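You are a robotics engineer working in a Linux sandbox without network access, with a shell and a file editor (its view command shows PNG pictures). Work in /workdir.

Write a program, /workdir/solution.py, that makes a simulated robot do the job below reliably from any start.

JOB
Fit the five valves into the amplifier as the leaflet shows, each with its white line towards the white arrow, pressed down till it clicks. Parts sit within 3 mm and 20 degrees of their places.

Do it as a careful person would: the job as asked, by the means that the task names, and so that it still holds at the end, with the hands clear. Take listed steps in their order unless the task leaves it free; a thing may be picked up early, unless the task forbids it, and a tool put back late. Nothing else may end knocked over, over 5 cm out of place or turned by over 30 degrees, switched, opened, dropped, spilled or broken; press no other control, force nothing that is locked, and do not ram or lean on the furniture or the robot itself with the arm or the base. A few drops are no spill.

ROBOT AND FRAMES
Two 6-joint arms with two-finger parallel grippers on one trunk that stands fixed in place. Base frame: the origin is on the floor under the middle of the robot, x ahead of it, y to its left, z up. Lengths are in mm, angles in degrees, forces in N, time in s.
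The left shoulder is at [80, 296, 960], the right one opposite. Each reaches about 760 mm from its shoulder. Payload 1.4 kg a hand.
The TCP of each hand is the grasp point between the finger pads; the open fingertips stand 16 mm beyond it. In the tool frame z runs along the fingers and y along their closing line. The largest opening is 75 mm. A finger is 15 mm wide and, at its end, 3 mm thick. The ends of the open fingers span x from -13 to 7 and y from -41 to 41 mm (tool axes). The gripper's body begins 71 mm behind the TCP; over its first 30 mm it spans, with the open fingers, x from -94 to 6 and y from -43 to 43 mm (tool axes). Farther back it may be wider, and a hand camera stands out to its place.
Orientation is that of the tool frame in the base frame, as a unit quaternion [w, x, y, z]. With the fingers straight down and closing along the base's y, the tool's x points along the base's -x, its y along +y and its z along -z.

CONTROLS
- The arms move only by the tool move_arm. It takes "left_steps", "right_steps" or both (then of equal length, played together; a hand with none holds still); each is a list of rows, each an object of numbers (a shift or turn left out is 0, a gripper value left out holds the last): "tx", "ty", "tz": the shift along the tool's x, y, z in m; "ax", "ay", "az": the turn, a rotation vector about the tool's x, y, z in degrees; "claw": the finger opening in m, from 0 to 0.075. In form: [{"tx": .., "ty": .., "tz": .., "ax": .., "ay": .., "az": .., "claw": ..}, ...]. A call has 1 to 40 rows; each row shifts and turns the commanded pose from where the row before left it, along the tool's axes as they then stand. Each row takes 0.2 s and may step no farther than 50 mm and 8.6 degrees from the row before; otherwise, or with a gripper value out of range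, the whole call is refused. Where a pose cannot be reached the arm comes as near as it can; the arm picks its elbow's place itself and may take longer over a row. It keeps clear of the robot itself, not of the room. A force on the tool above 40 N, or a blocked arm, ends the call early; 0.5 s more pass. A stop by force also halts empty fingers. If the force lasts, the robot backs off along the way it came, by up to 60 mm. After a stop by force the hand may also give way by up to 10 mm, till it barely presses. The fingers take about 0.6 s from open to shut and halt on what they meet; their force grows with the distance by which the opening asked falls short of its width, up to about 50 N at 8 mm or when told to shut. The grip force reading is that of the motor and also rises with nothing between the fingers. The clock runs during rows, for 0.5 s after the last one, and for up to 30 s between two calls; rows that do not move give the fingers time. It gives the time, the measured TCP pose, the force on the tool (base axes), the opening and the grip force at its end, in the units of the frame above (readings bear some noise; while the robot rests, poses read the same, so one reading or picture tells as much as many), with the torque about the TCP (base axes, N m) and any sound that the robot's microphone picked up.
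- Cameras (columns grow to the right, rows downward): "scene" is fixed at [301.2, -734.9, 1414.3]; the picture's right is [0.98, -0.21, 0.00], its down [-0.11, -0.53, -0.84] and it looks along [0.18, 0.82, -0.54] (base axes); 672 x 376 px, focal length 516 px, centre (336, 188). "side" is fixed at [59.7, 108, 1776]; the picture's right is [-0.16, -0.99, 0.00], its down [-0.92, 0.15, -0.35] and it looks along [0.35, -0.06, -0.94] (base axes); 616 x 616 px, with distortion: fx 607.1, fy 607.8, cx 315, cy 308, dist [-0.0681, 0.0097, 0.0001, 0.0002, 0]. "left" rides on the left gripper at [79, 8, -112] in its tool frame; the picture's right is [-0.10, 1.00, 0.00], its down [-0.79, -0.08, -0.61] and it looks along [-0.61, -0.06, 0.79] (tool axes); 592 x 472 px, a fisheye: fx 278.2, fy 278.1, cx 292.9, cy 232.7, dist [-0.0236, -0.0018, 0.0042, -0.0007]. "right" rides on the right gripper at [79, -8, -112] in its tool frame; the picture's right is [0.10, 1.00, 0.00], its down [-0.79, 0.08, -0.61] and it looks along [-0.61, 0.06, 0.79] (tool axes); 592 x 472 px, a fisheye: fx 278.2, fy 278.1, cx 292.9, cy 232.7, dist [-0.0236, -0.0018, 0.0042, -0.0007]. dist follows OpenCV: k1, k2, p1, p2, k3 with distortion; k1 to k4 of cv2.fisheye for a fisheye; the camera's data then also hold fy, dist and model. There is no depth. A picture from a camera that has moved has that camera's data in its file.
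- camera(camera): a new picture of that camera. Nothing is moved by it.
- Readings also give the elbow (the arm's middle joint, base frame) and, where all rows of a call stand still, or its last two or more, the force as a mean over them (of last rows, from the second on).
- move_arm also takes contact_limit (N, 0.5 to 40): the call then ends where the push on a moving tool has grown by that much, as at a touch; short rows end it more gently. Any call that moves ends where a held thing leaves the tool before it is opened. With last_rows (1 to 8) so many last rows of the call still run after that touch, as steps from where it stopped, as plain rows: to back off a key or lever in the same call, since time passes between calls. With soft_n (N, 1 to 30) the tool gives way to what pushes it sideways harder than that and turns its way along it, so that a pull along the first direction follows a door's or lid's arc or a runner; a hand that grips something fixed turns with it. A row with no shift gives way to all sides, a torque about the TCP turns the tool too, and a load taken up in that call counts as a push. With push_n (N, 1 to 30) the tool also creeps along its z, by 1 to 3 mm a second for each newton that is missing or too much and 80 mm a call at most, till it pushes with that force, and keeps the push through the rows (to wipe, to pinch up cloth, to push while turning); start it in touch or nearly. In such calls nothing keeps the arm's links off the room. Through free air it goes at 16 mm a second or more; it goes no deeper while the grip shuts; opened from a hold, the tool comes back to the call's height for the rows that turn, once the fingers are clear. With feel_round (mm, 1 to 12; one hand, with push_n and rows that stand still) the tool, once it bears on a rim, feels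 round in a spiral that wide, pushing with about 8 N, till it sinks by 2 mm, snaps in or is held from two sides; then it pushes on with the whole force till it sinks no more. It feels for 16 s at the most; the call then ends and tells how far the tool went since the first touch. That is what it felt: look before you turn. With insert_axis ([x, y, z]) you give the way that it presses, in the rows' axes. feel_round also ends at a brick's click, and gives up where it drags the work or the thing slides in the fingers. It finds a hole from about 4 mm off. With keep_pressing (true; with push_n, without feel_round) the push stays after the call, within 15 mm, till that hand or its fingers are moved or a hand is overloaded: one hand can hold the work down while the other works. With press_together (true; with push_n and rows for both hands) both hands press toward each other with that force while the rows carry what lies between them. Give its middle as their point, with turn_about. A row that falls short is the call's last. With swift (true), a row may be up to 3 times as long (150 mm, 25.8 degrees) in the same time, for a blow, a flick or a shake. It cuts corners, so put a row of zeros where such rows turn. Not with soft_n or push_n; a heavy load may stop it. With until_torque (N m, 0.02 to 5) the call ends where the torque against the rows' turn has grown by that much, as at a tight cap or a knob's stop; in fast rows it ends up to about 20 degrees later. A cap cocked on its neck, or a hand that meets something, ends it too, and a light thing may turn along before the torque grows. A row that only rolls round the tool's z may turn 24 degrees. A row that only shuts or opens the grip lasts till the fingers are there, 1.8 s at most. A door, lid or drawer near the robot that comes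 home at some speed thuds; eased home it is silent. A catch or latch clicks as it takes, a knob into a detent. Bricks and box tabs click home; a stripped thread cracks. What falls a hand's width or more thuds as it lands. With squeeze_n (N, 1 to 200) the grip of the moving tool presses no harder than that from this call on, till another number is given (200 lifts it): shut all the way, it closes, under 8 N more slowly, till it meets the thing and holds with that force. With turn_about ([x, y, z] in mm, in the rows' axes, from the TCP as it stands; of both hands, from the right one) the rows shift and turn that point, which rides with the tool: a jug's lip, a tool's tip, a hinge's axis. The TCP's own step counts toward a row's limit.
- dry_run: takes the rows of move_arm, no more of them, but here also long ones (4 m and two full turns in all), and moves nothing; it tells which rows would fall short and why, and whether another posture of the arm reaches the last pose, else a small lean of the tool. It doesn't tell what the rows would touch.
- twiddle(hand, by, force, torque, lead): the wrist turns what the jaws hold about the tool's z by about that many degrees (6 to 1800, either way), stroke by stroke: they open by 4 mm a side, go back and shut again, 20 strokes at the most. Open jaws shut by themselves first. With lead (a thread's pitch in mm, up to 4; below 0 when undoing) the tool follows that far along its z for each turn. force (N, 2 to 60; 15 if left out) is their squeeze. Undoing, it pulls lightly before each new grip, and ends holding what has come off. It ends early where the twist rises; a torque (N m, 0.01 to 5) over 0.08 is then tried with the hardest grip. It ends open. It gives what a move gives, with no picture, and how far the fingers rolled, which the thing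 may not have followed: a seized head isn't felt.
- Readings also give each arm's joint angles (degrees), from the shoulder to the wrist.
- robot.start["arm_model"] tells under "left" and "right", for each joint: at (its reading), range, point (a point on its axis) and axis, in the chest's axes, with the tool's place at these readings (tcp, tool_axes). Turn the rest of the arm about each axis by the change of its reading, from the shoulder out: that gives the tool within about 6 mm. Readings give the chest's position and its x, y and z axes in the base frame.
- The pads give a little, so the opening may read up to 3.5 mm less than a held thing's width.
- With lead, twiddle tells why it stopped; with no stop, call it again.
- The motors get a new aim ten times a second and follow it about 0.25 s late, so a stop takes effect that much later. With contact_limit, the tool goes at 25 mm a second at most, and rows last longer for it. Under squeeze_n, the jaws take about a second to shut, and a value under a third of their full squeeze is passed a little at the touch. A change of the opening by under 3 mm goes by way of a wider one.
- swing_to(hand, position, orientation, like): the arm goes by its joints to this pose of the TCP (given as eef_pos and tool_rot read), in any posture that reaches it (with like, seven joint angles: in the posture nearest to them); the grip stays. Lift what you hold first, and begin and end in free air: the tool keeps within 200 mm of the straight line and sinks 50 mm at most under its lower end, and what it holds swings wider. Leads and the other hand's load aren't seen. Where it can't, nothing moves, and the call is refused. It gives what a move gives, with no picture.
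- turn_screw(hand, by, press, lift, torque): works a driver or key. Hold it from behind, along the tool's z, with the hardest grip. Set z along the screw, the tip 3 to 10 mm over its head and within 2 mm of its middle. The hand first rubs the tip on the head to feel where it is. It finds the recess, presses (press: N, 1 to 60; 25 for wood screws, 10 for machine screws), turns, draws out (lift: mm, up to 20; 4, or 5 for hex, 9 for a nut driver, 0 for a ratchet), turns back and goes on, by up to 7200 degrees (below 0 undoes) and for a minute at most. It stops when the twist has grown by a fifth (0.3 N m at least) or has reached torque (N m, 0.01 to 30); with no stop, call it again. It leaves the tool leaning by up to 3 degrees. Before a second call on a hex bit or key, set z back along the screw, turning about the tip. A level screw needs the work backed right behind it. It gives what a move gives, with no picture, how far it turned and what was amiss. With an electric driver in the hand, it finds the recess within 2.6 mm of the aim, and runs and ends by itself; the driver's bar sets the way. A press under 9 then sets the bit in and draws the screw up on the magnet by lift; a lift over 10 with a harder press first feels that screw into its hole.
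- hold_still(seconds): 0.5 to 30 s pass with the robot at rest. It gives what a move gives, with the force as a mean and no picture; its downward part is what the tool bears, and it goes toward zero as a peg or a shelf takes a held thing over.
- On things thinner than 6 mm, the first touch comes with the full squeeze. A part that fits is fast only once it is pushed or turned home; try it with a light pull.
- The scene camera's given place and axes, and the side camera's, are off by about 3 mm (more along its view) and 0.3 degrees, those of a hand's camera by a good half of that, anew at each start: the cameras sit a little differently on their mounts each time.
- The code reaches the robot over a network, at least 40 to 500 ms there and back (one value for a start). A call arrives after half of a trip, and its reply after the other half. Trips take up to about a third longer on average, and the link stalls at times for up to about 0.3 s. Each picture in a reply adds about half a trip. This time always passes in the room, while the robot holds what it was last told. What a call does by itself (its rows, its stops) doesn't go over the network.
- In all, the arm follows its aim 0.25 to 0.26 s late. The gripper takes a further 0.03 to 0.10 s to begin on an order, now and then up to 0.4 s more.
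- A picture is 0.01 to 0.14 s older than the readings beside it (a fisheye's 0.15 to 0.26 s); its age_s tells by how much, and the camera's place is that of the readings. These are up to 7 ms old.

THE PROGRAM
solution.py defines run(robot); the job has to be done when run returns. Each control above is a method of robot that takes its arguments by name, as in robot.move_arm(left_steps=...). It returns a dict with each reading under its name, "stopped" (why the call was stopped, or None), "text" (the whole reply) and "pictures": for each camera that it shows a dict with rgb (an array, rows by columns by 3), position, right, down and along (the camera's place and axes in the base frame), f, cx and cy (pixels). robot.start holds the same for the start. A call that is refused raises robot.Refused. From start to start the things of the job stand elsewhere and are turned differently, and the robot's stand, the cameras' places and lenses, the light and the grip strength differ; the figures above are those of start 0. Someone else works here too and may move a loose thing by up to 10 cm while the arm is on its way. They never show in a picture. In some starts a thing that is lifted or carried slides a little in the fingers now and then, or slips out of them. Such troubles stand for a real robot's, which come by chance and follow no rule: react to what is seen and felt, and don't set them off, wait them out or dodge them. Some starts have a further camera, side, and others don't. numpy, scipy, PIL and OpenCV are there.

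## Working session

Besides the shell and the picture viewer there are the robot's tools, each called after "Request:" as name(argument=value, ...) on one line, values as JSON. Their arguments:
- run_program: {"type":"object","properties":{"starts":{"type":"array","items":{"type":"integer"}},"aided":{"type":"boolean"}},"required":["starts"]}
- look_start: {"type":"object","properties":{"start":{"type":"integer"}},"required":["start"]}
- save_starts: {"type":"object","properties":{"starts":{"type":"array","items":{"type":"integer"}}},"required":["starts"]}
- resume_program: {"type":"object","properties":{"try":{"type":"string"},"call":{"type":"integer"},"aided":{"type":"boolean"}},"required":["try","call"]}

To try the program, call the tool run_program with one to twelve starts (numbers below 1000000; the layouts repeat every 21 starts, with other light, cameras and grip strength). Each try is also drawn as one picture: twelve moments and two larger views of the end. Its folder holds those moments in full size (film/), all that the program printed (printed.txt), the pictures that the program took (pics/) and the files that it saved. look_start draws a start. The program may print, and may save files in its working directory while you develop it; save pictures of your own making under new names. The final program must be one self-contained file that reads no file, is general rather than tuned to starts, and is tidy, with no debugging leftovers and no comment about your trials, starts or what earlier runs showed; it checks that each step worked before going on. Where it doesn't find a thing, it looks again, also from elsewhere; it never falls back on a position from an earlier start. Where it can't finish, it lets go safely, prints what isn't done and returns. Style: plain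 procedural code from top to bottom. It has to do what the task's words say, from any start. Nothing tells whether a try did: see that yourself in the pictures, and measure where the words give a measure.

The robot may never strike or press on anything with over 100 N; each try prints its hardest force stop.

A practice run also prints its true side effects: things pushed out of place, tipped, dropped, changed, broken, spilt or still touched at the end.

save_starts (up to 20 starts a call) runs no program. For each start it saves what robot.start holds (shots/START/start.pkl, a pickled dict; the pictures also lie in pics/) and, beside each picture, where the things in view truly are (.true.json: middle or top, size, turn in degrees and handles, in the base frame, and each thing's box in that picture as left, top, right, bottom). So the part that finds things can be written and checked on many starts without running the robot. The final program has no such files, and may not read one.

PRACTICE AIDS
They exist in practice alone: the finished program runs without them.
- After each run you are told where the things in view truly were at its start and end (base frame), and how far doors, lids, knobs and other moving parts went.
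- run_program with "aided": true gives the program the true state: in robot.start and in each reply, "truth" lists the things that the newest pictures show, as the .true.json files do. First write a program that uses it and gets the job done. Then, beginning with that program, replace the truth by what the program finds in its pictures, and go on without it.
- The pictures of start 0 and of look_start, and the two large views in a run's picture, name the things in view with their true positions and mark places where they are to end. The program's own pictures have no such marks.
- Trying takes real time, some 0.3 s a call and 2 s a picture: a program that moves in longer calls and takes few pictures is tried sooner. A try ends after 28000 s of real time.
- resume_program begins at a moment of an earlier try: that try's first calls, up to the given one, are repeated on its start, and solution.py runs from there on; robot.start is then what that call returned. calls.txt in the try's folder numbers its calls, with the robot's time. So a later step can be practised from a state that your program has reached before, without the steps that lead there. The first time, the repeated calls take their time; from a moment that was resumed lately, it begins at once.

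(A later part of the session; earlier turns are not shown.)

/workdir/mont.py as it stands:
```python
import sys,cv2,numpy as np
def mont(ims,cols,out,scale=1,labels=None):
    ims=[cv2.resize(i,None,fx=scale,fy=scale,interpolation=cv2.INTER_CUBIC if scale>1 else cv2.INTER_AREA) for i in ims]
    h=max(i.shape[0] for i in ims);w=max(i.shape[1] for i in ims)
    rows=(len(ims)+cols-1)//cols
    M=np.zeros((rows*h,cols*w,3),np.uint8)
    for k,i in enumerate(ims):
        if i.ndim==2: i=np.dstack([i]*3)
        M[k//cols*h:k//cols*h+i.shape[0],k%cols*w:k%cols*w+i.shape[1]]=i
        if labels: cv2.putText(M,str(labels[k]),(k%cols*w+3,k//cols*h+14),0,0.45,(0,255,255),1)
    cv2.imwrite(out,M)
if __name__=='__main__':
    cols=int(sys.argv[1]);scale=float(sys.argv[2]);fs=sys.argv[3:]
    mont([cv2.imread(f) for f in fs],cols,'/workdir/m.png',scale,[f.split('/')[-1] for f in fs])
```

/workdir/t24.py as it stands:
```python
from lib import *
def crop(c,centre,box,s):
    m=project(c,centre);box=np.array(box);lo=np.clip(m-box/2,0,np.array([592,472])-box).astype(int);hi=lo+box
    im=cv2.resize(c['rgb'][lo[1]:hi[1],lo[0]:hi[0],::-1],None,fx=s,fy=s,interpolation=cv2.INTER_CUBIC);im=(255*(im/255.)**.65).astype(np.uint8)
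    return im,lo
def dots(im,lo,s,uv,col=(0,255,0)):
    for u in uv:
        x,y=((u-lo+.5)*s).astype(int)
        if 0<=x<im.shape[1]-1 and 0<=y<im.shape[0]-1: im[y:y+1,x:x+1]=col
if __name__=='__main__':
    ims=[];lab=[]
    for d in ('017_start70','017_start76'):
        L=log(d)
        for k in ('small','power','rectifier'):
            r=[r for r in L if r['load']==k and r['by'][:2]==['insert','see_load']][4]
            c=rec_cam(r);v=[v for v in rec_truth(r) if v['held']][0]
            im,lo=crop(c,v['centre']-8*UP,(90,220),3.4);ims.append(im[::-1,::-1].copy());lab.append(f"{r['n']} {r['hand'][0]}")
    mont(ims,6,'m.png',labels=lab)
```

```bash
cd /workdir && cat src/f_see.py src/g_act.py src/h_run.py
```

```text
# ---------------------------------------------------------------- looking

def picture_of(arm):
    picture = JOB["robot"].camera(camera=arm["hand"])["pictures"][arm["hand"]]
    (p0, R0), (p, R) = read_pose(arm), true_pose(arm)
    cam = moved(develop(picture, p0, R0, reading(arm, "gripper_width")), p - p0, spin_of(R @ R0.T), p0)
    there, attitude = true_pose(other(arm))
    parts = [part @ attitude.T + there for part in hand_parts(reading(other(arm), "gripper_width"))]
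    hide(cam, [part for part in parts if ((part - cam["p"]) @ cam["R"][:, 2]).min() > 0])
    return dict(cam, tcp=p, placed=False)


def place_camera(arm, cam):
    """With the amplifier in plain view, correct the camera's and the hand's pose by it, and note the sighting."""
    amp, known = JOB["amp"], len(arm["sightings"]) > 2
    eye = min((cam["p"] - socket_top(amp, i) for i in range(len(ORDER))), key=np.linalg.norm)
    telling = np.linalg.norm(eye) < np.clip(2.4 * eye[2], 230, 340)  # from afar or low down, distance is misjudged
    if known and not telling and not other(arm)["load"]:
        return cam
    valves = resting_valves() + [dict(a["load"], foot=held_pose(a)[0], axis=held_pose(a)[1]) for a in JOB["arms"] if a["load"]]
    fitted, quality = register(cam, amp, valves, 15 if arm["shift"].any() else 35 if len(arm["sightings"]) > 1 else 60)
    if quality < 0.5 or (known and np.linalg.norm(fitted["tcp"] - cam["tcp"]) > 20):
        return cam
    arm["shift"] = arm["shift"] + fitted["tcp"] - cam["tcp"]
    arm["twist"] = fitted["R"] @ cam["R"].T @ arm["twist"]
    if fitted["share"] > 0.5 and (telling or not known) and not arm["pressing"]:
        q, (p, R), back = read_joints(arm), true_pose(arm), rz(-amp["yaw"])
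        arm["sightings"] = [s for s in arm["sightings"] if np.abs(s[0] - q).max() > 8]
        arm["sightings"].append((q, back @ (p - (*amp["xy"], 0)), back @ R))
    return dict(fitted, placed=True)


def look(arm):
    return place_camera(arm, picture_of(arm))


def look_at(arm, target, azimuth, distance, tilt):
    """Take the hand to a view of the target; None if it cannot get there."""
    if JOB["amp"]:
        calibrate()
    pose = view_pose(arm, target, azimuth, distance, tilt)
    if pose is None or not (other(arm)["load"] or park(other(arm))) or not travel(arm, *pose):
        return None
    return look(arm) if JOB["amp"] else picture_of(arm)


def find_amp(filled):
    """Find the sockets with the right hand's camera, then learn from them where both hands really are."""
    left, right = JOB["arms"]
    for x, y, azimuth in ((580, -100, 15), (540, -160, 0), (640, -60, 25), (520, 0, 40), (600, -260, 0), (460, -100, 15)):
        JOB["amp"] = None
        for arm in JOB["arms"]:
            arm.update(sightings=[], offsets=np.zeros(9), shift=np.zeros(3), twist=np.eye(3))
        cam = look_at(right, np.array([x, y, 820.0]), azimuth, 310, 25)
        if cam is None:
            continue
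        JOB["amp"] = dict(spot_amp(cam), filled=filled)
        if place_camera(right, cam)["placed"] and right["sightings"]:
            break
    else:
        return False
    for arm, socket, azimuth, distance, tilt in ((right, 2, 35, 240, 45), (right, 2, -10, 260, 35), (left, 1, -30, 290, 30),
                                                 (left, 1, -50, 240, 45), (left, 1, -10, 270, 42)):
        look_at(arm, socket_top(JOB["amp"], socket), JOB["amp"]["yaw"] + azimuth, distance, tilt)
    return all(arm["sightings"] for arm in JOB["arms"])


def amp_in_place():
    views = (look_at(JOB["arms"][1], socket_top(JOB["amp"], 2), JOB["amp"]["yaw"] + turn, 260, 35) for turn in (15, -10, 35))
    return any(cam and cam["placed"] for cam in views)


def survey():
    """Look over the table from several places for the rack and the valves that are not yet seated."""
    left, right = JOB["arms"]
    views = [(left, 20, 230, -20), (left, 20, 430, 10), (left, -140, 430, -15), (left, -140, 230, 10), (right, -130, 40, 20)]
    grid = np.mgrid[-270:220:4, -330:640:4].reshape(2, -1).T
    grid = grid[(grid[:, 0] < np.where(np.abs(grid[:, 1]) < 135, 30, 140)) | (grid[:, 1] > 230)]
    seated, cams, sightings = seated_valves(), [], []
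    for turn in (0, 25, -25):
        fresh = [look_at(arm, on_amp(JOB["amp"], (x, y, 790)), JOB["amp"]["yaw"] + azimuth + turn, 350, 25)
                 for arm, x, y, azimuth in views + [(right, -80, -150, 0), (left, -40, 80, -35)] * bool(turn)]
        fresh = [cam for cam in fresh if cam]
        cams += fresh
        JOB["rack"] = spot_rack(cams) if cams else None
        places = on_amp(JOB["amp"], np.c_[grid, np.full(len(grid), 790)])
        for cam in fresh:
            for kind in set(ORDER[len(seated):]):
                sightings += spot_valves(cam, kind, places[np.linalg.norm(places - cam["p"], axis=1) < 480, :2])
        valves = agreed_valves(sightings, seated)
        if len(valves) == len(ORDER):
            break
    JOB.update(valves=valves[len(seated):], surveyed=True)


def see_valve(cam, valve, reach, depth):
    """Find a resting valve again, up to reach across and depth along the camera's ray from where it was,
    and note what shows of its white line."""
    kind, half = valve["kind"], SHAPE[valve["kind"]]["height"] / 2
    across, upwards, ray = view_axes(cam, middle(valve))
    # What seems higher in the picture is farther away rather than off its floor.
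    away = upwards * (reach, reach, min(reach, 9)) * (reach, reach, min(reach, 9))
    tall = np.sqrt(away @ upwards)
    shifts = np.array([a * across + b * away / tall ** 2 for a in np.arange(-reach, reach + 1, 2) for b in np.arange(-tall, tall + 1, 2)])
    axes = UP[None] if standing(valve) else lying_axes(kind, bearing(valve["axis"]) + np.arange(-12, 13, 6))
    scores = np.array([rough_scores(cam, kind, middle(valve) - half * axis + shifts, axis) for axis in axes])
    way, i = np.unravel_index((scores - 0.0015 * np.linalg.norm(shifts, axis=1)).argmax(), scores.shape)
    found = fit_resting(cam, kind, middle(valve) - half * axes[way] + shifts[i], axes[way], depth)
    if found["score"] < 0.27:
        return False
    valve.update(foot=found["foot"], axis=found["axis"])
    lines, evidence = line_evidence(cam, kind, valve["foot"], valve["axis"])
    if evidence.max() > SHAPE[kind]["plain"]:
        valve.update(line=lines[evidence.argmax()], sure=True)
    elif not valve["sure"]:
        # Not being plain to see, the line faces away; only from above does its end on the top show well.
        weight = 1 if ray @ valve["axis"] < -0.85 else 0.3
        valve["hints"] = valve["hints"] + weight * evidence - 0.15 * np.maximum(-lines @ ray, 0.4)
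        valve["line"] = lines[valve["hints"].argmax()]
    return True


def in_plain_view(cam, valve):
    points = valve["foot"] + np.linspace(0, SHAPE[valve["kind"]]["height"], 5)[:, None] * valve["axis"]
    return (np.linalg.norm(middle(valve) - cam["p"]) < 330 and sample(cam["clear"], project(cam, points)[None]).min() > 0.99
            and all(sight_gap(cam["p"], v, points).min() > 5 for v in resting_valves() if v is not valve))


def inspect(arm, valve, azimuth, from_top):
    """Take a close look at a valve and its neighbours; False if they are not where they were."""
    for turn in (0, 30, -30):
        cam = look_at(arm, middle(valve), azimuth + turn, 215, 34 - abs(turn) / 4)
        if cam and see_valve(cam, valve, 24, 3) and wrong_colour(cam, valve) < 0.15:
            break
    else:
        return False
    others = [v for v in JOB["valves"] if v is not valve and in_plain_view(cam, v)]
    if not all([see_valve(cam, v, 20, 3) for v in others]) and not JOB["surveyed"]:
        return False
    if from_top and standing(valve) and not valve["sure"]:
        cam = look_at(arm, grip_point(valve), azimuth, 190, 5)
        if cam:
            see_valve(cam, valve, 12, 1)
    return True


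def holding(arm):
    return arm["load"] is not None and reading(arm, "gripper_width") > SHAPE[arm["load"]["kind"]]["width"] - SQUEEZE + 2


def held_pose(arm):
    p, R = true_pose(arm)
    foot, axis, line = arm["grasp"]
    return p + R @ foot, R @ axis, R @ line


def note_grasp(arm, foot, axis, line):
    p, R = true_pose(arm)
    arm["grasp"] = ((foot - p) @ R, axis @ R, unit(line - (line @ axis) * axis) @ R)


def see_load(arm, watched=False):
    """Measure how the valve sits in the fingers, where it may have slid; False if it is not seen there. One camera
    judges distance and forward lean poorly, so at the socket the other hand's looks on, and the fits are pooled."""
    if not holding(arm):
        return False
    cam, kind, shape = look(arm), arm["load"]["kind"], SHAPE[arm["load"]["kind"]]
    (foot0, axis0, line0), (p, R) = held_pose(arm), true_pose(arm)
    views, masked = view_axes(cam, p), dict(cam)
    if watched:
        hide(masked, [socket_hull(JOB["amp"], JOB["amp"]["filled"])])  # its rims would pass for the valve's
    kept = fit_valve([masked], kind, foot0, axis0, views * [[1.5], [1.5], [0.4]], views * [[0.5], [2], [2]], line0)
    slid = fit_valve([masked], kind, foot0, axis0, R.T * [[6], [1.5], [6]], R.T * [[1], [8], [1]], line0)
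    foot, axis, line, score = slid if slid[3] > max(kept[3] + 0.05 + np.linalg.norm(slid[0] - foot0) / 250, 0.3) else kept
    if score < 0.2:
        return False
    lines, evidence = line_evidence(cam, kind, foot, axis)
    if evidence.max() > shape["plain"]:
        line, arm["load"]["sure"] = line if lines[evidence.argmax()] @ line > 0.98 else lines[evidence.argmax()], True
    elif facing(cam, foot, axis, line) > 0.75 and evidence[lines @ line > 0.98].max() < shape["plain"] - 0.14:
        # The line is not where it should be. A small valve's may be too dim to see; a big one's must face away.
        line, arm["load"]["sure"] = line if kind == "small" else -line, False
    shift = views[:2] @ (foot - foot0 + shape["height"] / 2 * (axis - axis0))
    if np.linalg.norm(shift) > 1.5 or line @ line0 < 0.98:
        arm["fits"] = []
    cams = [cam, look(other(arm))] if watched and cam["placed"] else []
    if cams and cams[1]["placed"]:
        foot, axis, line, _ = fit_valve(cams, kind, foot, axis, views * [[1.5], [1.5], [2]], views * [[2.6], [2], [2]], line)
        arm["fits"] = arm["fits"][-8:] + [np.array([foot - p, axis, line]) @ R]
        foot, axis, line = np.median(arm["fits"], 0) @ R.T + [p, 0 * p, 0 * p]
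    note_grasp(arm, foot, unit(axis), line)
    return True


def sits_home(arm, valve):
    """Whether a valve that has clicked and been let go still stands right down in its socket, turned the right way."""
    kind, verdict = valve["kind"], True
    for turn in (None, 0, 25):
        cam = look(arm) if turn is None else look_at(arm, middle(valve), JOB["amp"]["yaw"] + turn, 200, 40)
        if cam and cam["placed"]:
            foot, axis, _, score = fit_valve([cam], kind, valve["foot"], UP, np.diag((0.6, 0.6, 3)), np.eye(3), valve["line"])
            lines, evidence = line_evidence(cam, kind, foot, axis)
            verdict = score > 0.25 and foot[2] < CHASSIS + 3 and lines[evidence.argmax()] @ valve["line"] > 0.95
            if verdict:
                break
    return verdict


# ---------------------------------------------------------------- handling

def carry_pose(arm, foot, axis, line):
    """The tool's pose at which the held valve has this foot, axis and line."""
    held_foot, held_axis, held_line = arm["grasp"]
    frame = np.array([line, np.cross(axis, line), axis]).T
    R = frame @ np.array([held_line, np.cross(held_axis, held_line), held_axis])
    return foot - R @ held_foot, R


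def relax(arm):
    """Aim at where the arm is, so that it presses on nothing."""
    command(arm, [read_joints(arm) + arm["trim"]])
    arm["pressing"] = False


def touch_down(arm, farthest):
    """Sink by small steps until the hand stays behind."""
    p, R = true_pose(arm)
    for depth in range(2, farthest, 2):
        if not command(arm, [sinking(arm, p - depth * UP, R)], rest=2) or true_pose(arm)[0][2] > p[2] - depth + 7:
            break
    relax(arm)


def let_go(arm, opening):
    """Open the fingers and rise clear of the valve."""
    shape, arm["load"] = SHAPE[arm["load"]["kind"]], None
    set_opening(arm, opening)
    rise(arm, 35 + shape["height"] - shape["grip"], pace=6)


def pick_up(arm, valve, attitude):
    """Lower the open fingers round a valve that has just been seen, centre them by sight, shut them and lift."""
    shape, upright, planned = SHAPE[valve["kind"]], standing(valve), bearing(valve["axis"])

    def grip_pose():
        turn = align(UP, valve["axis"]) if upright else rz(bearing(valve["axis"]) - planned)
        return grip_point(valve), turn @ attitude

    set_opening(arm, open_width(valve["kind"]))
    p, R = grip_pose()
    hover = 26 + (shape["height"] - shape["grip"] if upright else shape["radius"])
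    if not (park(other(arm)) and travel(arm, p + hover * UP, R) and see_valve(look(arm), valve, 12, 1.5)):
        return False
    for gap in (14, 5, 0, 0, 0, 0, 0, 0):
        p, R = grip_pose()
        if np.all(np.abs((p - true_pose(arm)[0]) @ R) < (3, 1.3, 3)):
            break
        if not glide(arm, p + gap * UP, R, tries=2):
            return False
        see_valve(look(arm), valve, 4, 0.4)
    if np.linalg.norm(p - true_pose(arm)[0]) > 6:
        return False
    note_grasp(arm, valve["foot"], valve["axis"], valve["line"])
    set_opening(arm, shape["width"] - SQUEEZE)
    arm["load"], arm["fits"], JOB["surveyed"] = valve, [], False
    if not (holding(arm) and rise(arm, 12, pace=3) and rise(arm, 20)):
        return False
    if true_pose(arm)[0][2] < p[2] + 10:
        relax(arm)
        let_go(arm, shape["width"] + 14)
        return False
    return see_load(arm)


def put_down(arm, foot, axis, line):
    """Set the held valve on the table, and leave it there."""
    valve = arm["load"]
    if not travel(arm, *carry_pose(arm, foot + 28 * UP, axis, line)):
        return False
    for gap in (18, 10):
        see_load(arm)
        seen = held_pose(arm)[2]
        line = line if seen @ line > 0.95 else unit(seen - (seen @ axis) * axis)
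        if not (holding(arm) and glide(arm, *carry_pose(arm, foot + gap * UP, axis, line), tries=2)):
            return False
    touch_down(arm, 44)
    valve.update(foot=np.r_[held_pose(arm)[0][:2], foot[2]], axis=axis, line=line, hints=0)
    let_go(arm, open_width(valve["kind"]))
    return True


def land(arm, seat, line):
    """Steer the held valve by sight until its pins rest in the mouth of a socket, its line facing the right way."""
    depth, attitude = 0, None
    for _ in range(36):
        if not see_load(arm, watched=True):
            return False
        foot, axis, seen = held_pose(arm)
        if seen @ line < 0.8 or axis[2] < 0.94:
            return False
        off, gap, square = np.hypot(*(foot - seat)[:2]), foot[2] - seat[2], axis[2] > 0.9985 and seen @ line > 0.993
        if gap < -2 and off < 3 or square and off < 2 and gap < 0.6 + depth / 4:
            return arm["load"]["sure"]
        if attitude is None or not square:
            attitude = carry_pose(arm, seat, UP, line)[1]
        over = seat - attitude @ arm["grasp"][0]
        if square and gap < 10 and off < 2:
            depth += 1.5
            moved_on = glide(arm, over - depth * UP, attitude, pace=2.5)
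        elif gap < 3:
            depth, moved_on = 0, rise(arm, 8 - gap, pace=3)
        else:
            depth, moved_on = 0, glide(arm, over + max(6.5, gap / 2.2) * UP, attitude, tries=2)
        if not moved_on:
            return False
    return False


def press(arm, p, R, force):
    """Lean down on the held valve with a force, keeping the hand over p at the attitude R."""
    arm["pressing"] = True
    return command(arm, [leaning(arm, sinking(arm, np.r_[p[:2], true_pose(arm)[0][2] - 1], R), force)])


def press_home(arm, seat, line):
    """Press on the valve harder and harder, for as long as it stands in the socket's mouth, until it clicks."""
    p, R = carry_pose(arm, seat, UP, line)
    for force in (1, 3, 5, 7, 9, 4):  # easing off at last, since a click is not heard while pictures are taken
        if not press(arm, p, R, force) or JOB["clicked"]:
            return
    see_load(arm, watched=True)
    foot, axis, seen = held_pose(arm)
    if holding(arm) and foot[2] < seat[2] - 1.5 and np.hypot(*(foot - seat)[:2]) < 3 and min(axis[2], seen @ line) > 0.98:
        # Forces that the arm cannot hold for long are passed in one go.
        for force in [force for force in range(11, 21, 2) if bend(arm, read_joints(arm), force) < 16] + [24]:
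            if not press(arm, *carry_pose(arm, seat, UP, line), force) or JOB["clicked"]:
                return


def insert(arm, index, line):
    """Set the held valve into its socket, with the other hand's camera looking on, and press it home."""
    valve, seat = arm["load"], socket_top(JOB["amp"], index)
    if not travel(arm, *carry_pose(arm, seat + 26 * UP, UP, line)):
        return False
    for aside in (70, 55, 85):
        cam = look_at(other(arm), seat + 15 * UP, azimuth_of(true_pose(arm)[1]) + SIDE[arm["hand"]] * aside, 250, 36)
        if cam and cam["placed"]:
            break
    else:
        if not look(arm)["placed"]:
            return False
    JOB["clicked"] = False
    for attempt in range(6):
        if not land(arm, seat, line):
            return False
        press_home(arm, seat, line)
        relax(arm)
        if JOB["clicked"]:
            valve.update(foot=np.r_[seat[:2], CHASSIS], axis=UP, line=line)
            let_go(arm, reading(arm, "gripper_width") + 12)
            if not sits_home(arm, valve):
                return False
            JOB.update(valves=[v for v in JOB["valves"] if v is not valve], tried=[])
            JOB["amp"]["filled"] = index + 1
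            return True
        # A valve that has entered gets a second push before it is lifted out and set in afresh.
        if see_load(arm, watched=True) and (attempt % 2 or held_pose(arm)[0][2] > seat[2] - 3):
            rise(arm, seat[2] + 9 - held_pose(arm)[0][2], pace=3)
    return False


def plan(valve, places):
    return (*plan_upright(valve, places), None) if standing(valve) else plan_lying(valve)


def lay_down(arm, centre, direction):
    """Lay the held valve on its side, its middle over a place and its top towards a direction."""
    kind, (_, held_axis, held_line) = arm["load"]["kind"], held_pose(arm)
    axis, swing = lying_axes(kind, direction), rz(direction - bearing(held_axis))
    return put_down(arm, resting_feet(kind, centre[None, :2], axis)[0], axis, align(swing @ held_axis, axis) @ swing @ held_line)


def advance(valve, index):
    """Handle a valve once: into its socket if it is due and a hand can turn it right on the way, else nearer to that."""
    arm = min(JOB["arms"], key=lambda a: np.linalg.norm(middle(valve) - shoulder(a)))
    azimuth = bearing(middle(valve) - shoulder(arm))
    for first_look in (True, False):
        if not inspect(arm, valve, azimuth, from_top=first_look):
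            return False
        places, looker = routes(valve, index), arm
        cost, arm, attitude, bed = plan(valve, places)
        if cost == np.inf or arm is looker:
            break
        azimuth = azimuth_of(attitude) if standing(valve) else bearing(middle(valve) - shoulder(arm))
    upright = standing(valve)
    if cost == np.inf:
        return False
    JOB["tried"].append((arm, grip_point(valve), attitude))
    if not pick_up(arm, valve, attitude):
        return False
    calibrate()
    if bed:
        return lay_down(arm, *bed)
    cost, foot, line = plan_staging(arm, places)
    direct, arrow = plan_insert(arm, index) if upright and valve["sure"] and index == JOB["amp"]["filled"] else (np.inf, None)
    if direct < cost:
        JOB["tried"].append((arm, *carry_pose(arm, np.r_[places[0][0][:2], CHASSIS], UP, arrow)))
        return insert(arm, index, arrow)
    if cost == np.inf:
        return False
    pose = carry_pose(arm, foot, UP, line)
    if put_down(arm, foot, UP, line):
        return True
    JOB["tried"].append((arm, *pose))
    return False


def free_hand(arm):
    """After a setback: put down whatever the hand still holds, and take it up out of the way."""
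    if holding(arm):
        park(other(arm))
        rise(arm, 30, pace=4)
        see_load(arm)
    if holding(arm):
        valve, (_, axis, line) = arm["load"], held_pose(arm)
        cost, foot, turned = plan_staging(arm, routes(valve, ORDER.index(valve["kind"])))
        if cost == np.inf or not put_down(arm, foot, UP, turned):
            spots = [foot for foot, _ in free_spots(obstacles(valve), 35)] or [on_amp(JOB["amp"], (-150, -150, TABLE))]
            spot = max(spots, key=lambda foot: margin(joints_for(arm, *carry_pose(arm, foot, axis, line))))
            lift = SHAPE[valve["kind"]]["radius"] * np.hypot(*axis[:2]) + SHAPE[valve["kind"]]["height"] * max(0, -axis[2])
            if holding(arm) and not put_down(arm, spot + lift * UP, axis, line):
                touch_down(arm, 200)
    if arm["load"] is not None:
        let_go(arm, reading(arm, "gripper_width") + 14)
    if true_pose(arm)[0][2] < 920:
        rise(arm, 930 - true_pose(arm)[0][2], pace=6)
    set_opening(arm, 75)


# ---------------------------------------------------------------- the job

def next_valve(index, setbacks):
    """The valve to handle next and its socket: one of the kind that is due, or one that stands in its way."""
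    def effort(valve):
        cost = upright_costs(valve["kind"], valve["foot"], obstacles(valve)).min() if standing(valve) else plan_lying(valve)[0] + 10
        return cost + np.linalg.norm(valve["foot"] - on_amp(JOB["amp"], (-150, 0, TABLE))) / 50

    loose = JOB["valves"]
    due = sorted(((effort(v), i) for i, v in enumerate(loose) if v["kind"] == ORDER[index]))
    free = [loose[i] for cost, i in due if cost < np.inf]
    if free or not due:
        return (free[setbacks // 3 % len(free)] if free else None), index
    wanted = loose[due[setbacks % len(due)][1]]
    near = [v for v in loose if v["kind"] != wanted["kind"] and np.linalg.norm(middle(v) - middle(wanted)) < 170 and effort(v) < np.inf]
    valve = min(near, key=lambda v: np.linalg.norm(middle(v) - middle(wanted)), default=wanted)
    return valve, index if valve is wanted else len(ORDER) - 1 - ORDER[::-1].index(valve["kind"])


def fill_socket(index):
    """Work at one socket until its valve is seated, or too much has gone wrong."""
    setbacks = 0
    for _ in range(20):
        valve, socket = next_valve(index, setbacks)
        if valve is None or not advance(valve, socket):
            setbacks += 1 if valve else 3
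            for arm in JOB["arms"]:
                free_hand(arm)
            if setbacks > 8 or not (amp_in_place() or find_amp(index)):
                break
            survey()
        elif JOB["amp"]["filled"] > index:
            return True
    return False


def begin(robot):
    JOB.update(robot=robot, readings=robot.start, amp=None, rack=None, valves=[], tried=[], clicked=False, surveyed=False)
    JOB["arms"] = [dict(hand=hand, offsets=np.zeros(9), shift=np.zeros(3), twist=np.eye(3), trim=np.array([0, -0.2, 0, -0.15, 0, 0]),
                        sightings=[], load=None, fits=[], adrift=False, pressing=False) for hand in SIDE]
    for arm in JOB["arms"]:
        arm["aim"] = read_pose(arm)


def run(robot):
    begin(robot)
    if not find_amp(0):
        print("Not done: the amplifier's sockets were not found, so no valve is fitted.")
        return
    survey()
    for index in range(len(ORDER)):
        if not fill_socket(index):
            print("Not done: no valve is fitted in", ", ".join(f"V{i + 1}" for i in range(index, len(ORDER))))
            break
    else:
        print("All five valves have clicked home.")
    for arm in JOB["arms"]:
        park(arm)
```

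```bash
cd /workdir && cat t77.py; cat exp/dbg.py; cat lib.py; cat sm.sh; ls runs
```

```text
from lib import *
import os
from multiprocessing import Pool
def amp_edges2(amp, eye):
    def arc(centre, radius, angles, sign, group=0):
        return np.hstack([centre + radius * heading(angles), heading(angles + 90), sign * heading(angles), np.full((len(angles),1),group)])
    def segment(a, b, n, bright, group=0):
        a, b = np.array(a), np.array(b)
        along = np.linspace(0.2, 0.8, n)[:, None] * (b - a)
        return np.hstack([a + along, np.tile([*unit(b - a), *bright, group], (n, 1))])
    eye = (eye - (*amp["xy"], 0)) @ rz(amp["yaw"])
    rows = [segment((-38.5, -195, 809.5), (-38.5, 195, 809.5), 24, (0, 0, -1), 1)]
    for i, y in enumerate(SOCKET_Y):
        top, outer, bore = RING[ORDER[i]]
        facing = bearing(eye - (0, y, 0))
        rows.append(arc((0, y, CHASSIS), outer, facing + np.arange(-75, 76, 15), -1, 2))
        if i >= amp["filled"]:
            rows.append(arc((0, y, top), outer, facing + np.arange(0, 360, 15), -1,3))
            rows.append(arc((0, y, top), bore, facing + np.arange(0, 360, 20), 1,4))
        tip, left, right = (-18.4, y, CHASSIS), (-34.3, y + 5.3, CHASSIS), (-34.3, y - 5.3, CHASSIS)
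        rows += [segment(tip, left, 5, (0, -1, 0)), segment(tip, right, 5, (0, 1, 0)), segment(left, right, 3, (1, 0, 0))]
    rows, turn = np.vstack(rows), rz(amp["yaw"]).T
    return (on_amp(amp, rows[:, :3]), rows[:, 3:6] @ turn, rows[:, 6:9] @ turn), rows[:,9]
def register2(cam, amp, valves, reach, free=(), coarse=None):
    model,group = amp_edges2(amp, cam["p"])
    uv, normal = edge_normals(cam, *model)
    seen = sample(cam["free"], uv[None])[0] > 0.99
    for valve in valves:
        seen &= sight_gap(cam["p"], valve, model[0]) > 0
    if seen.sum() < 60:
        return cam, 0.0, None
    model, uv, normal, group = [m[seen] for m in model], uv[seen], normal[seen], group[seen]
    either=np.isin(group,free)
    g = slopes(cam["light"])
    g = blur(g / (np.linalg.norm(g, axis=2, keepdims=True) + 0.04), 1.2) * cam["free"][..., None]
    shifts, middle, best = np.mgrid[-reach:reach:1.5, -reach:reach:1.5].reshape(2, -1).T, uv.mean(0), -np.inf
    for roll in np.arange(-1, 1.1, 0.25 if reach > 20 else 1) * reach / 10:
        for size in 1 + np.arange(-1, 1.1, 0.5 if reach > 20 else 1) * reach / 800:
            posed = middle + size * (uv - middle) @ rz(roll)[:2, :2]
            dots = np.einsum("spk,pk->sp", sample(g, posed[::2] + shifts[:, None]), normal[::2])
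            match = dots[:,~np.isin(group[::2],coarse)].sum(1)+sum(np.abs(dots[:,group[::2]==k].sum(1)) for k in coarse)
            if match.max() > best:
                best, target = match.max(), posed + shifts[match.argmax()]
    weight, x = np.ones(len(uv)), np.zeros(6)
    def misfit(x):
        off = project(moved(cam, x[:3], x[3:], cam["tcp"]), model[0]) - target
        return np.r_[(off * normal).sum(1) * weight, x[:3] / 12, x[3:] / 3]
    x = least_squares(misfit, x).x
    for search in (4, 3, 2, 1.5, 1.5):
        uv, normal = edge_normals(moved(cam, x[:3], x[3:], cam["tcp"]), *model)
        steps = np.arange(-search - 1.5, search + 1.51, 0.25)
        profile = sample(cam["grey"], uv[:, None] + steps[:, None] * normal[:, None])
        rise, steps = profile[:, 4:] - profile[:, :-4], steps[2:-2]
        rise[either]=np.abs(rise[either])
        peak = (rise * np.exp(-0.5 * (steps / (search + 0.5)) ** 2)).argmax(1)
        height = rise[np.arange(len(uv)), peak]
        top = (np.maximum(rise - 0.6 * height[:, None], 0) + 1e-9) * (np.abs(steps - steps[peak, None]) <= 1.25)
        target, weight = uv + normal * (top @ steps / top.sum(1))[:, None], height > 4
        x = least_squares(misfit, x, loss="cauchy", f_scale=0.2 + 0.2 * search, max_nfev=12).x
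    fitted = dict(moved(cam, x[:3], x[3:], cam["tcp"]), tcp=cam["tcp"] + x[:3], share=seen.mean())
    res=misfit(x)[:-6];good=weight & (np.abs(res) < 0.6)
    return fitted, np.mean(good), dict(group=group,res=res,weight=weight,good=good,height=height)
def valves_of(r):
    V=[dict(kind=ORDER[i],foot=on_amp(r['amp'],(0,SOCKET_Y[i],CHASSIS)),axis=UP) for i in range(r['filled'] or 0)]
    return V+[v for v in rec_truth(r) if all(np.linalg.norm(v['foot']-w['foot'])>15 for w in V)]
if __name__=='__main__':
  for d,ns in (('030_start245',(2,3,4,5)),('030_start242',(2,3,4,5)),('030_start233',(3,4,5)),('026_start201',(3,4,5))):
    L=log(d)
    for n in ns:
        r=L[n];c=rec_cam(r)
        for free,co in (((),()),((2,),(1,2)),((1,2),(1,2))):
            f,q,i=register2(c,r['amp'],[],60,free,co)
            print(d[-3:],n,free,'q%.2f'%q,f['tcp']-c['tcp'],spin_of(f['R']@c['R'].T),' '.join('%d:%.2f/%+.1f'%(k,i['good'][i['group']==k].mean(),np.median(i['res'][i['group']==k])) for k in range(5)))


# ======== development hooks (not part of the final program)
import re, pickle, builtins, traceback, time
np.set_printoptions(precision=1, suppress=True, linewidth=200)
_F = open('log.txt', 'w'); _LOG = []; _TRUTH = {}; _DEPTH = [0]
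def say(*a): builtins.print('%6.1f' % JOB['readings']['time_s'], ' ' * _DEPTH[0], *a, file=_F, flush=True)
_KN = {'small': 'small', 'brown': 'power', 'tall ': 'rectifier'}
def _note(r):
    _TRUTH['last'] = r.get('truth') or []
def true_valve(kind, centre):
    T = [t for t in _TRUTH.get('last', []) if t['name'].endswith('valve') and _KN[t['name'][:5]] == kind]
    return min(T, key=lambda t: np.linalg.norm(np.array(t['centre']) - centre + amp_error())) if T else None
def amp_error():
    if 'amp' not in _TRUTH or not JOB['amp']: return np.zeros(3)
    return np.r_[JOB['amp']['xy'] - _TRUTH['amp'], 0]
def to_world(p):
    return on_amp(JOB['amp'], np.array(p) - (*_TRUTH['amp'], 0))
class _Spy:
    def __init__(s, robot): s.r = robot; s.start = robot.start; s.Refused = robot.Refused; _note(robot.start)
    def __getattr__(s, name):
        def f(**k):
            r = getattr(s.r, name)(**k)
            if name == 'camera':
                _note(r); _TRUTH['picture'] = r['pictures'][k['camera']]
                for t in _TRUTH['last']:
                    if t['name'] == 'valve amplifier': _TRUTH['amp'] = np.array(t['centre'][:2]) - (22.7, 0)
            else:
                if r.get('stopped'): say('STOP', r['stopped'])
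                if r.get('heard'): say('HEARD', r['heard'])
                odd = [l for l in r['text'].splitlines() if not re.match(r'(time_s|left_|right_|chest|heard|truth|left joints allow|right joints allow)', l)]
                if odd and odd != _TRUTH.get('odd'): say('TEXT', name, ' | '.join(odd)[:600])
                _TRUTH['odd'] = odd
            return r
        return f
def _record(arm, cam):
    fr = [f.name for f in traceback.extract_stack() if not f.name.startswith('_') and f.name not in ('look', 'run', '<module>')][-3:]
    pic = dict(_TRUTH['picture']); rgb = pic.pop('rgb')
    _LOG.append(dict(n=len(_LOG), by=fr, hand=arm['hand'], png=cv2.imencode('.png', rgb)[1], pic=pic, read=read_pose(arm), opening=reading(arm, 'gripper_width'),
        p=cam['p'], R=cam['R'], tcp=cam['tcp'], rot=true_pose(arm)[1], placed=cam['placed'], share=cam.get('share'), amp=dict(JOB['amp']) if JOB['amp'] else None, trueamp=_TRUTH.get('amp'),
        truth=[t for t in _TRUTH['last'] if 'valve' in t['name']], load=arm['load'] and arm['load']['kind'], grasp=arm.get('grasp'), t=JOB['readings']['time_s'],
        valves=[{k: v[k] for k in ('kind', 'foot', 'axis', 'line', 'seated')} for v in JOB['valves']], filled=JOB['amp'] and JOB['amp']['filled'], rack=JOB['rack']))
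_register = register
def register(cam, amp, valves, reach):
    c, q = _register(cam, amp, valves, reach)
    _TRUTH['reg'] = 'reg%d q%.2f s%.2f %s %s' % (reach, q, c.get('share', 0), c['tcp'] - cam['tcp'], spin_of(c['R'] @ cam['R'].T))
    return c, q
_place_camera = place_camera
def place_camera(arm, cam):
    _TRUTH['reg'] = ''
    c = _place_camera(arm, cam); _record(arm, c); say('pic', len(_LOG) - 1, arm['hand'][0], c['tcp'], _TRUTH['reg']); return c
def _short(x):
    if isinstance(x, dict): return x.get('hand') or (x['kind'], x['foot']) if 'hand' in x or 'kind' in x else '.'
    if isinstance(x, np.ndarray) and x.shape == (3, 3): return 'az%.0f/t%.0f' % (wrap(bearing(x[:, 1]) - 90), np.degrees(np.arccos(-x[2, 2])))
    if isinstance(x, (tuple, list)): return [_short(y) for y in x] if len(x) < 5 else '..'
    if isinstance(x, np.ndarray): return str(x) if x.size < 7 else '..'
    return round(float(x), 1) if isinstance(x, float) else x
def _trace(name):
    g = globals()[name]
    def _f(*a, **k):
        say(name, *[_short(x) for x in a]); _DEPTH[0] += 1
        try: r = g(*a, **k)
        finally: _DEPTH[0] -= 1
        if r is not True and r is not None: say(name, '->', _short(r))
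        if name == 'survey': say('VALVES', [(v['kind'][:2], middle(v).round().tolist(), 's' if standing(v) else 'L') for v in JOB['valves']], JOB['rack'])
        return r
    globals()[name] = _f
_fit_valve = fit_valve
def fit_valve(*a, **k):
    r = _fit_valve(*a, **k); _TRUTH.setdefault('scores', []).append(round(float(r[3]), 2)); return r
def _vs(kind, foot, axis, line):
    c = foot + axis * SHAPE[kind]['height'] / 2; t = true_valve(kind, c)
    if not t or 'amp' not in _TRUTH: return ''
    return 'err %s tilt %d z %d dyaw %s' % (c - to_world(t['centre']), t['tilt'], t['foot_top_z'][0], '?' if line is None else round(wrap(bearing(line) - t['yaw'] + 90 - JOB['amp']['yaw'])))
_see_load, _see_valve = see_load, see_valve
def see_load(arm, watched=False):
    _TRUTH['scores'] = []; r = _see_load(arm, watched)
    if not arm['load']: return r
    f, a, l = held_pose(arm)
    say('load' if r else 'LOAD FAILED', f - socket_top(JOB['amp'], min(JOB['amp']['filled'], 4)), 'ax', np.degrees(a[:2]), 'ln %.0f' % wrap(bearing(l) - 180 - JOB['amp']['yaw']), _TRUTH['scores'], 'g', arm['grasp'][0], 'w', reading(arm, 'gripper_width'), _vs(arm['load']['kind'], f, a, l))
    return r
def see_valve(cam, valve, reach, depth):
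    _TRUTH['scores'] = []; r = _see_valve(cam, valve, reach, depth)
    say('see' if r else 'SEE FAILED', valve['kind'][:2], valve['foot'], np.degrees(valve['axis'][:2]), _TRUTH['scores'], valve['sure'], _vs(valve['kind'], valve['foot'], valve['axis'], valve['line']))
    return r
_run = run
def run(robot):
    for n in ('find_amp amp_in_place survey advance inspect plan plan_staging plan_insert pick_up put_down touch_down insert land press_home let_go free_hand sits_home fill_socket').split():
        if n in globals(): _trace(n)
    _g = press
    def _p(arm, p, R, force):
        r = _g(arm, p, R, force); say('press', force, 'bend %.0f' % np.linalg.norm(spin_of(arm['aim'][1] @ read_pose(arm)[1].T)), true_pose(arm)[0] - p, spin_of(true_pose(arm)[1] @ R.T), reading(arm, 'ft_force')); return r
    globals()['press'] = _p
    t0 = time.time()
    try: _run(_Spy(robot))
    except Exception: builtins.print(traceback.format_exc()[-900:]); say(traceback.format_exc())
    say('END real', round(time.time() - t0), [a['offsets'] for a in JOB['arms']], JOB['amp'])
    pickle.dump(_LOG, open('log.pkl', 'wb'))
import glob,pickle,sys,time
from scipy.ndimage import maximum_filter
from mont import mont
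for f in sorted(glob.glob('/workdir/src/[a-z]_*.py')): exec(compile(open(f).read(),f,'exec'))
np.set_printoptions(precision=1,suppress=True,linewidth=170)
def rpose(r,h):
    w,x,y,z=r[h+'_tool_rot'];return np.array(r[h+'_eef_pos']),Rotation.from_quat([x,y,z,w]).as_matrix()
def camof(r):
    h=[k for k in r['pictures']][0];p,R=rpose(r['last'],h);c=develop(r['pictures'][h],p,R,r['last'][h+'_gripper_width']);c['rgb']=r['pictures'][h]['rgb'];c['hand']=h;c['rot']=R;return c
def log(d): return pickle.load(open(f'/workdir/runs/{d}/log.pkl','rb'))
AMPS={0:(550,-150),1:(550,-100),2:(600,-50),3:(650,-100),4:(550,-150),5:(550,-150),6:(600,-50),7:(550,-150),8:(550,-150),9:(550,-100),10:(650,-150),12:(550,-150),13:(550,-150),14:(550,-100),16:(550,-100),17:(550,-150),18:(650,-150),19:(550,-100),20:(550,-150)}
def trueamp(d): 
    A=AMPS[int(d.split('start')[1])%21];return dict(xy=np.array([A[0]-22.7,A[1]]),yaw=0.,filled=0)
def view(c,pts,s=4,pad=15,cols=None,box=None):
    uv=project(c,pts);lo=np.maximum(uv.min(0)-pad,0).astype(int);hi=np.minimum(uv.max(0)+pad,[592,472]).astype(int)
    if box is not None: m=(uv.min(0)+uv.max(0))/2;lo=np.clip(m-np.array(box)/2,0,np.array([592,472])-box).astype(int);hi=lo+box
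    im=cv2.resize(c['rgb'][lo[1]:hi[1],lo[0]:hi[0],::-1],None,fx=s,fy=s,interpolation=cv2.INTER_CUBIC);im=(255*(im/255.)**.65).astype(np.uint8)
    for i,u in enumerate(uv): cv2.circle(im,tuple(((u-lo+.5)*s).astype(int).tolist()),1,(0,0,255) if cols is None else cols[i],-1)
    return im[::-1,::-1].copy()
def rec_cam(r):
    pic=dict(r['pic'],rgb=cv2.imdecode(r['png'],1));c=develop(pic,*r['read'],r['opening']);c.update(p=r['p'],R=r['R'],tcp=r['tcp'],rgb=pic['rgb'],placed=r['placed'],rot=r['rot']);return c
KN={'small':'small','brown':'power','tall ':'rectifier'}
def rec_truth(r):
    out=[]
    for t in r['truth']:
        if not t['name'].endswith('valve'): continue
        k=KN[t['name'][:5]];y=r['amp']['yaw'];c=on_amp(r['amp'],np.array(t['centre'])-(*r['trueamp'],0))
        a=UP.copy() if t['tilt']<45 else heading(t['yaw']-90+y)*np.sin(np.radians(t['tilt']))+UP*np.cos(np.radians(t['tilt']))
        f=c-a*SHAPE[k]['height']/2
        if t['tilt']<=1: f[2]=t['foot_top_z'][0]
        out.append(dict(kind=k,foot=f,axis=a,line=heading(t['yaw']-90+y),tilt=t['tilt'],centre=c,held=r['load']==k and np.linalg.norm(c-r['tcp'])<40))
    return out
#!/bin/bash
# short summary of a run's log
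for d in "$@"; do echo "== $d"; grep -nE 'advance \(|-> False|plan ->|FAILED|STOP|TEXT|HEARD|Traceback|END' runs/$d/log.txt | sed -E 's/array|np\.(int|float)64//g; s/ +/ /g' | cut -c1-${W:-150}; done
003_start0
004_start1
004_start3
004_start6
004_start7
005_start3
005_start6
005_start7
006_start0
006_start4
007_start4
008_start4
009_start4
010_start16
011_start3
012_start3
013_start16
014_start42
014_start45
014_start47
014_start48
014_start50
014_start52
014_start60
014_start61
015_start63
015_start66
015_start79
016_start67
016_start68
017_start70
017_start72
017_start76
017_start80
018_start64
018_start82
019_start84
019_start89
019_start90
019_start94
019_start98
020_start105
020_start106
020_start115
021_start106
022_start126
022_start127
022_start129
022_start136
023_start0
023_start1
023_start3
024_start1
024_start3
025_start170
025_start171
025_start172
025_start173
025_start174
025_start179
025_start183
025_start186
026_start172
026_start186
026_start196
026_start197
026_start198
026_start201
026_start202
026_start203
026_start205
026_start206
026_start208
026_start209
027_start172
028_start210
028_start211
028_start212
028_start213
028_start215
028_start216
028_start219
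028_start220
028_start221
028_start226
028_start228
028_start230
029_start210
029_start219
030_start231
030_start232
030_start233
030_start234
030_start236
030_start237
030_start238
030_start241
030_start242
030_start245
030_start247
030_start249
```

```bash
cd /workdir && for d in runs/030_*; do n=$(basename $d); echo "== $n $(grep -c 'advance (' $d/log.txt) advances; $(grep -cE 'FAILED' $d/log.txt) FAILED; $(grep -cE '\-> False' $d/log.txt) false; $(grep -c STOP $d/log.txt) stops; $(grep END $d/log.txt | cut -c1-25)"; done; W=130 ./sm.sh 030_start249 | grep -v 'plan ->' | head -40
```

```text
== 030_start231 10 advances; 0 FAILED; 0 false; 0 stops; 1141.4  END real 1402 [ar
== 030_start232 8 advances; 0 FAILED; 0 false; 0 stops;  868.2  END real 1139 [ar
== 030_start233 8 advances; 0 FAILED; 0 false; 2 stops;  890.1  END real 1206 [ar
== 030_start234 8 advances; 0 FAILED; 0 false; 3 stops;  968.4  END real 1165 [ar
== 030_start236 9 advances; 0 FAILED; 0 false; 0 stops;  985.4  END real 1255 [ar
== 030_start237 9 advances; 3 FAILED; 2 false; 4 stops;  965.3  END real 1233 [ar
== 030_start238 8 advances; 0 FAILED; 0 false; 0 stops; 1116.5  END real 1327 [ar
== 030_start241 9 advances; 0 FAILED; 0 false; 3 stops;  991.7  END real 1260 [ar
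== 030_start242 9 advances; 0 FAILED; 0 false; 3 stops; 1047.9  END real 1285 [ar
== 030_start245 0 advances; 0 FAILED; 1 false; 0 stops;   54.0  END real 98 [arra
== 030_start247 8 advances; 0 FAILED; 0 false; 1 stops;  951.1  END real 1166 [ar
== 030_start249 13 advances; 0 FAILED; 0 false; 4 stops; 1382.9  END real 1479 [ar
== 030_start249
16: 90.4 advance ('small', ([464.5, 143.6, 780.9])) 0
76: 233.4 STOP stopped in row 7 (right hand): the arm was blocked; the commanded pose is now the measured one
77: 233.4 HEARD snap
78: 233.4 TEXT move_arm stops so far: 1 | stopped in row 7 (right hand): the arm was blocked; the commanded pose is now the measur
80: 238.0 TEXT move_arm stops so far: 1
86: 244.9 advance ('small', ([496.5, 249. , 782.3])) 1
116: 327.9 advance ('small', ([486.4, -65.9, 760. ])) 1
157: 416.9 HEARD snap
164: 426.1 advance ('power', ([588.9, 54.6, 761.8])) 2
191: 510.5 advance ('power', ([ 487.5, -150.7, 760. ])) 2
218: 603.8 advance ('power', ([ 485.6, -226.3, 760. ])) 2
246: 682.8 advance ('power', ([ 487.7, -224.6, 760. ])) 2
276: 768.1 advance ('power', ([ 521.6, -228.8, 760. ])) 2
326: 859.8 STOP stopped in row 6 (right hand): the arm was blocked; the commanded pose is now the measured one
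327: 859.8 HEARD snap
328: 859.8 TEXT move_arm stops so far: 2 | stopped in row 6 (right hand): the arm was blocked; the commanded pose is now the measu
330: 862.3 TEXT move_arm stops so far: 2
336: 869.4 advance ('power', ([489.1, 314.4, 762.3])) 3
364: 962.0 advance ('power', ([491.3, -68.1, 760. ])) 3
409:1056.2 STOP stopped in row 6 (right hand): the arm was blocked; the commanded pose is now the measured one
410:1056.2 HEARD snap
411:1056.2 TEXT move_arm stops so far: 3 | stopped in row 6 (right hand): the arm was blocked; the commanded pose is now the measu
413:1058.7 TEXT move_arm stops so far: 3
419:1065.8 advance ('rectifier', ([481.9, 31.5, 760.3])) 4
449:1159.9 advance ('rectifier', ([489.7, -69.9, 760. ])) 4
479:1253.7 advance ('rectifier', ([ 487.3, -224.3, 760. ])) 4
529:1353.9 STOP stopped in row 6 (right hand): the arm was blocked; the commanded pose is now the measured one
530:1353.9 HEARD snap
531:1353.9 TEXT move_arm stops so far: 4 | stopped in row 6 (right hand): the arm was blocked; the commanded pose is now the measu
533:1356.4 TEXT move_arm stops so far: 4
538:1382.9 END real 1479 [([ 0.4, 0.9, -2.6, 2.3, 1. , -0.9, -0.6, -3.4, 2.9]), ([-0. , 1. , -0.9, 1.1, 2.1, -1.2, 0.6, 3.4, 8. ])
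```

```bash
cd /workdir && cat t45.py; python3 t45.py 030_start245 2 3 4 5
```

```text
from t24 import *
import sys
d=sys.argv[1];L=log(d);ims=[];lab=[]
for n in map(int,sys.argv[2:]):
    r=L[n];c=rec_cam(r);T=rec_truth(r);v=[v for v in T if v['held']] or [min(T,key=lambda v:np.linalg.norm(v['centre']-r['tcp']))];v=v[0]
    ims.append(c['rgb'][::-1,::-1,::-1].copy());lab.append(f"{n}")
mont(ims,2,'m.png',labels=lab)
```

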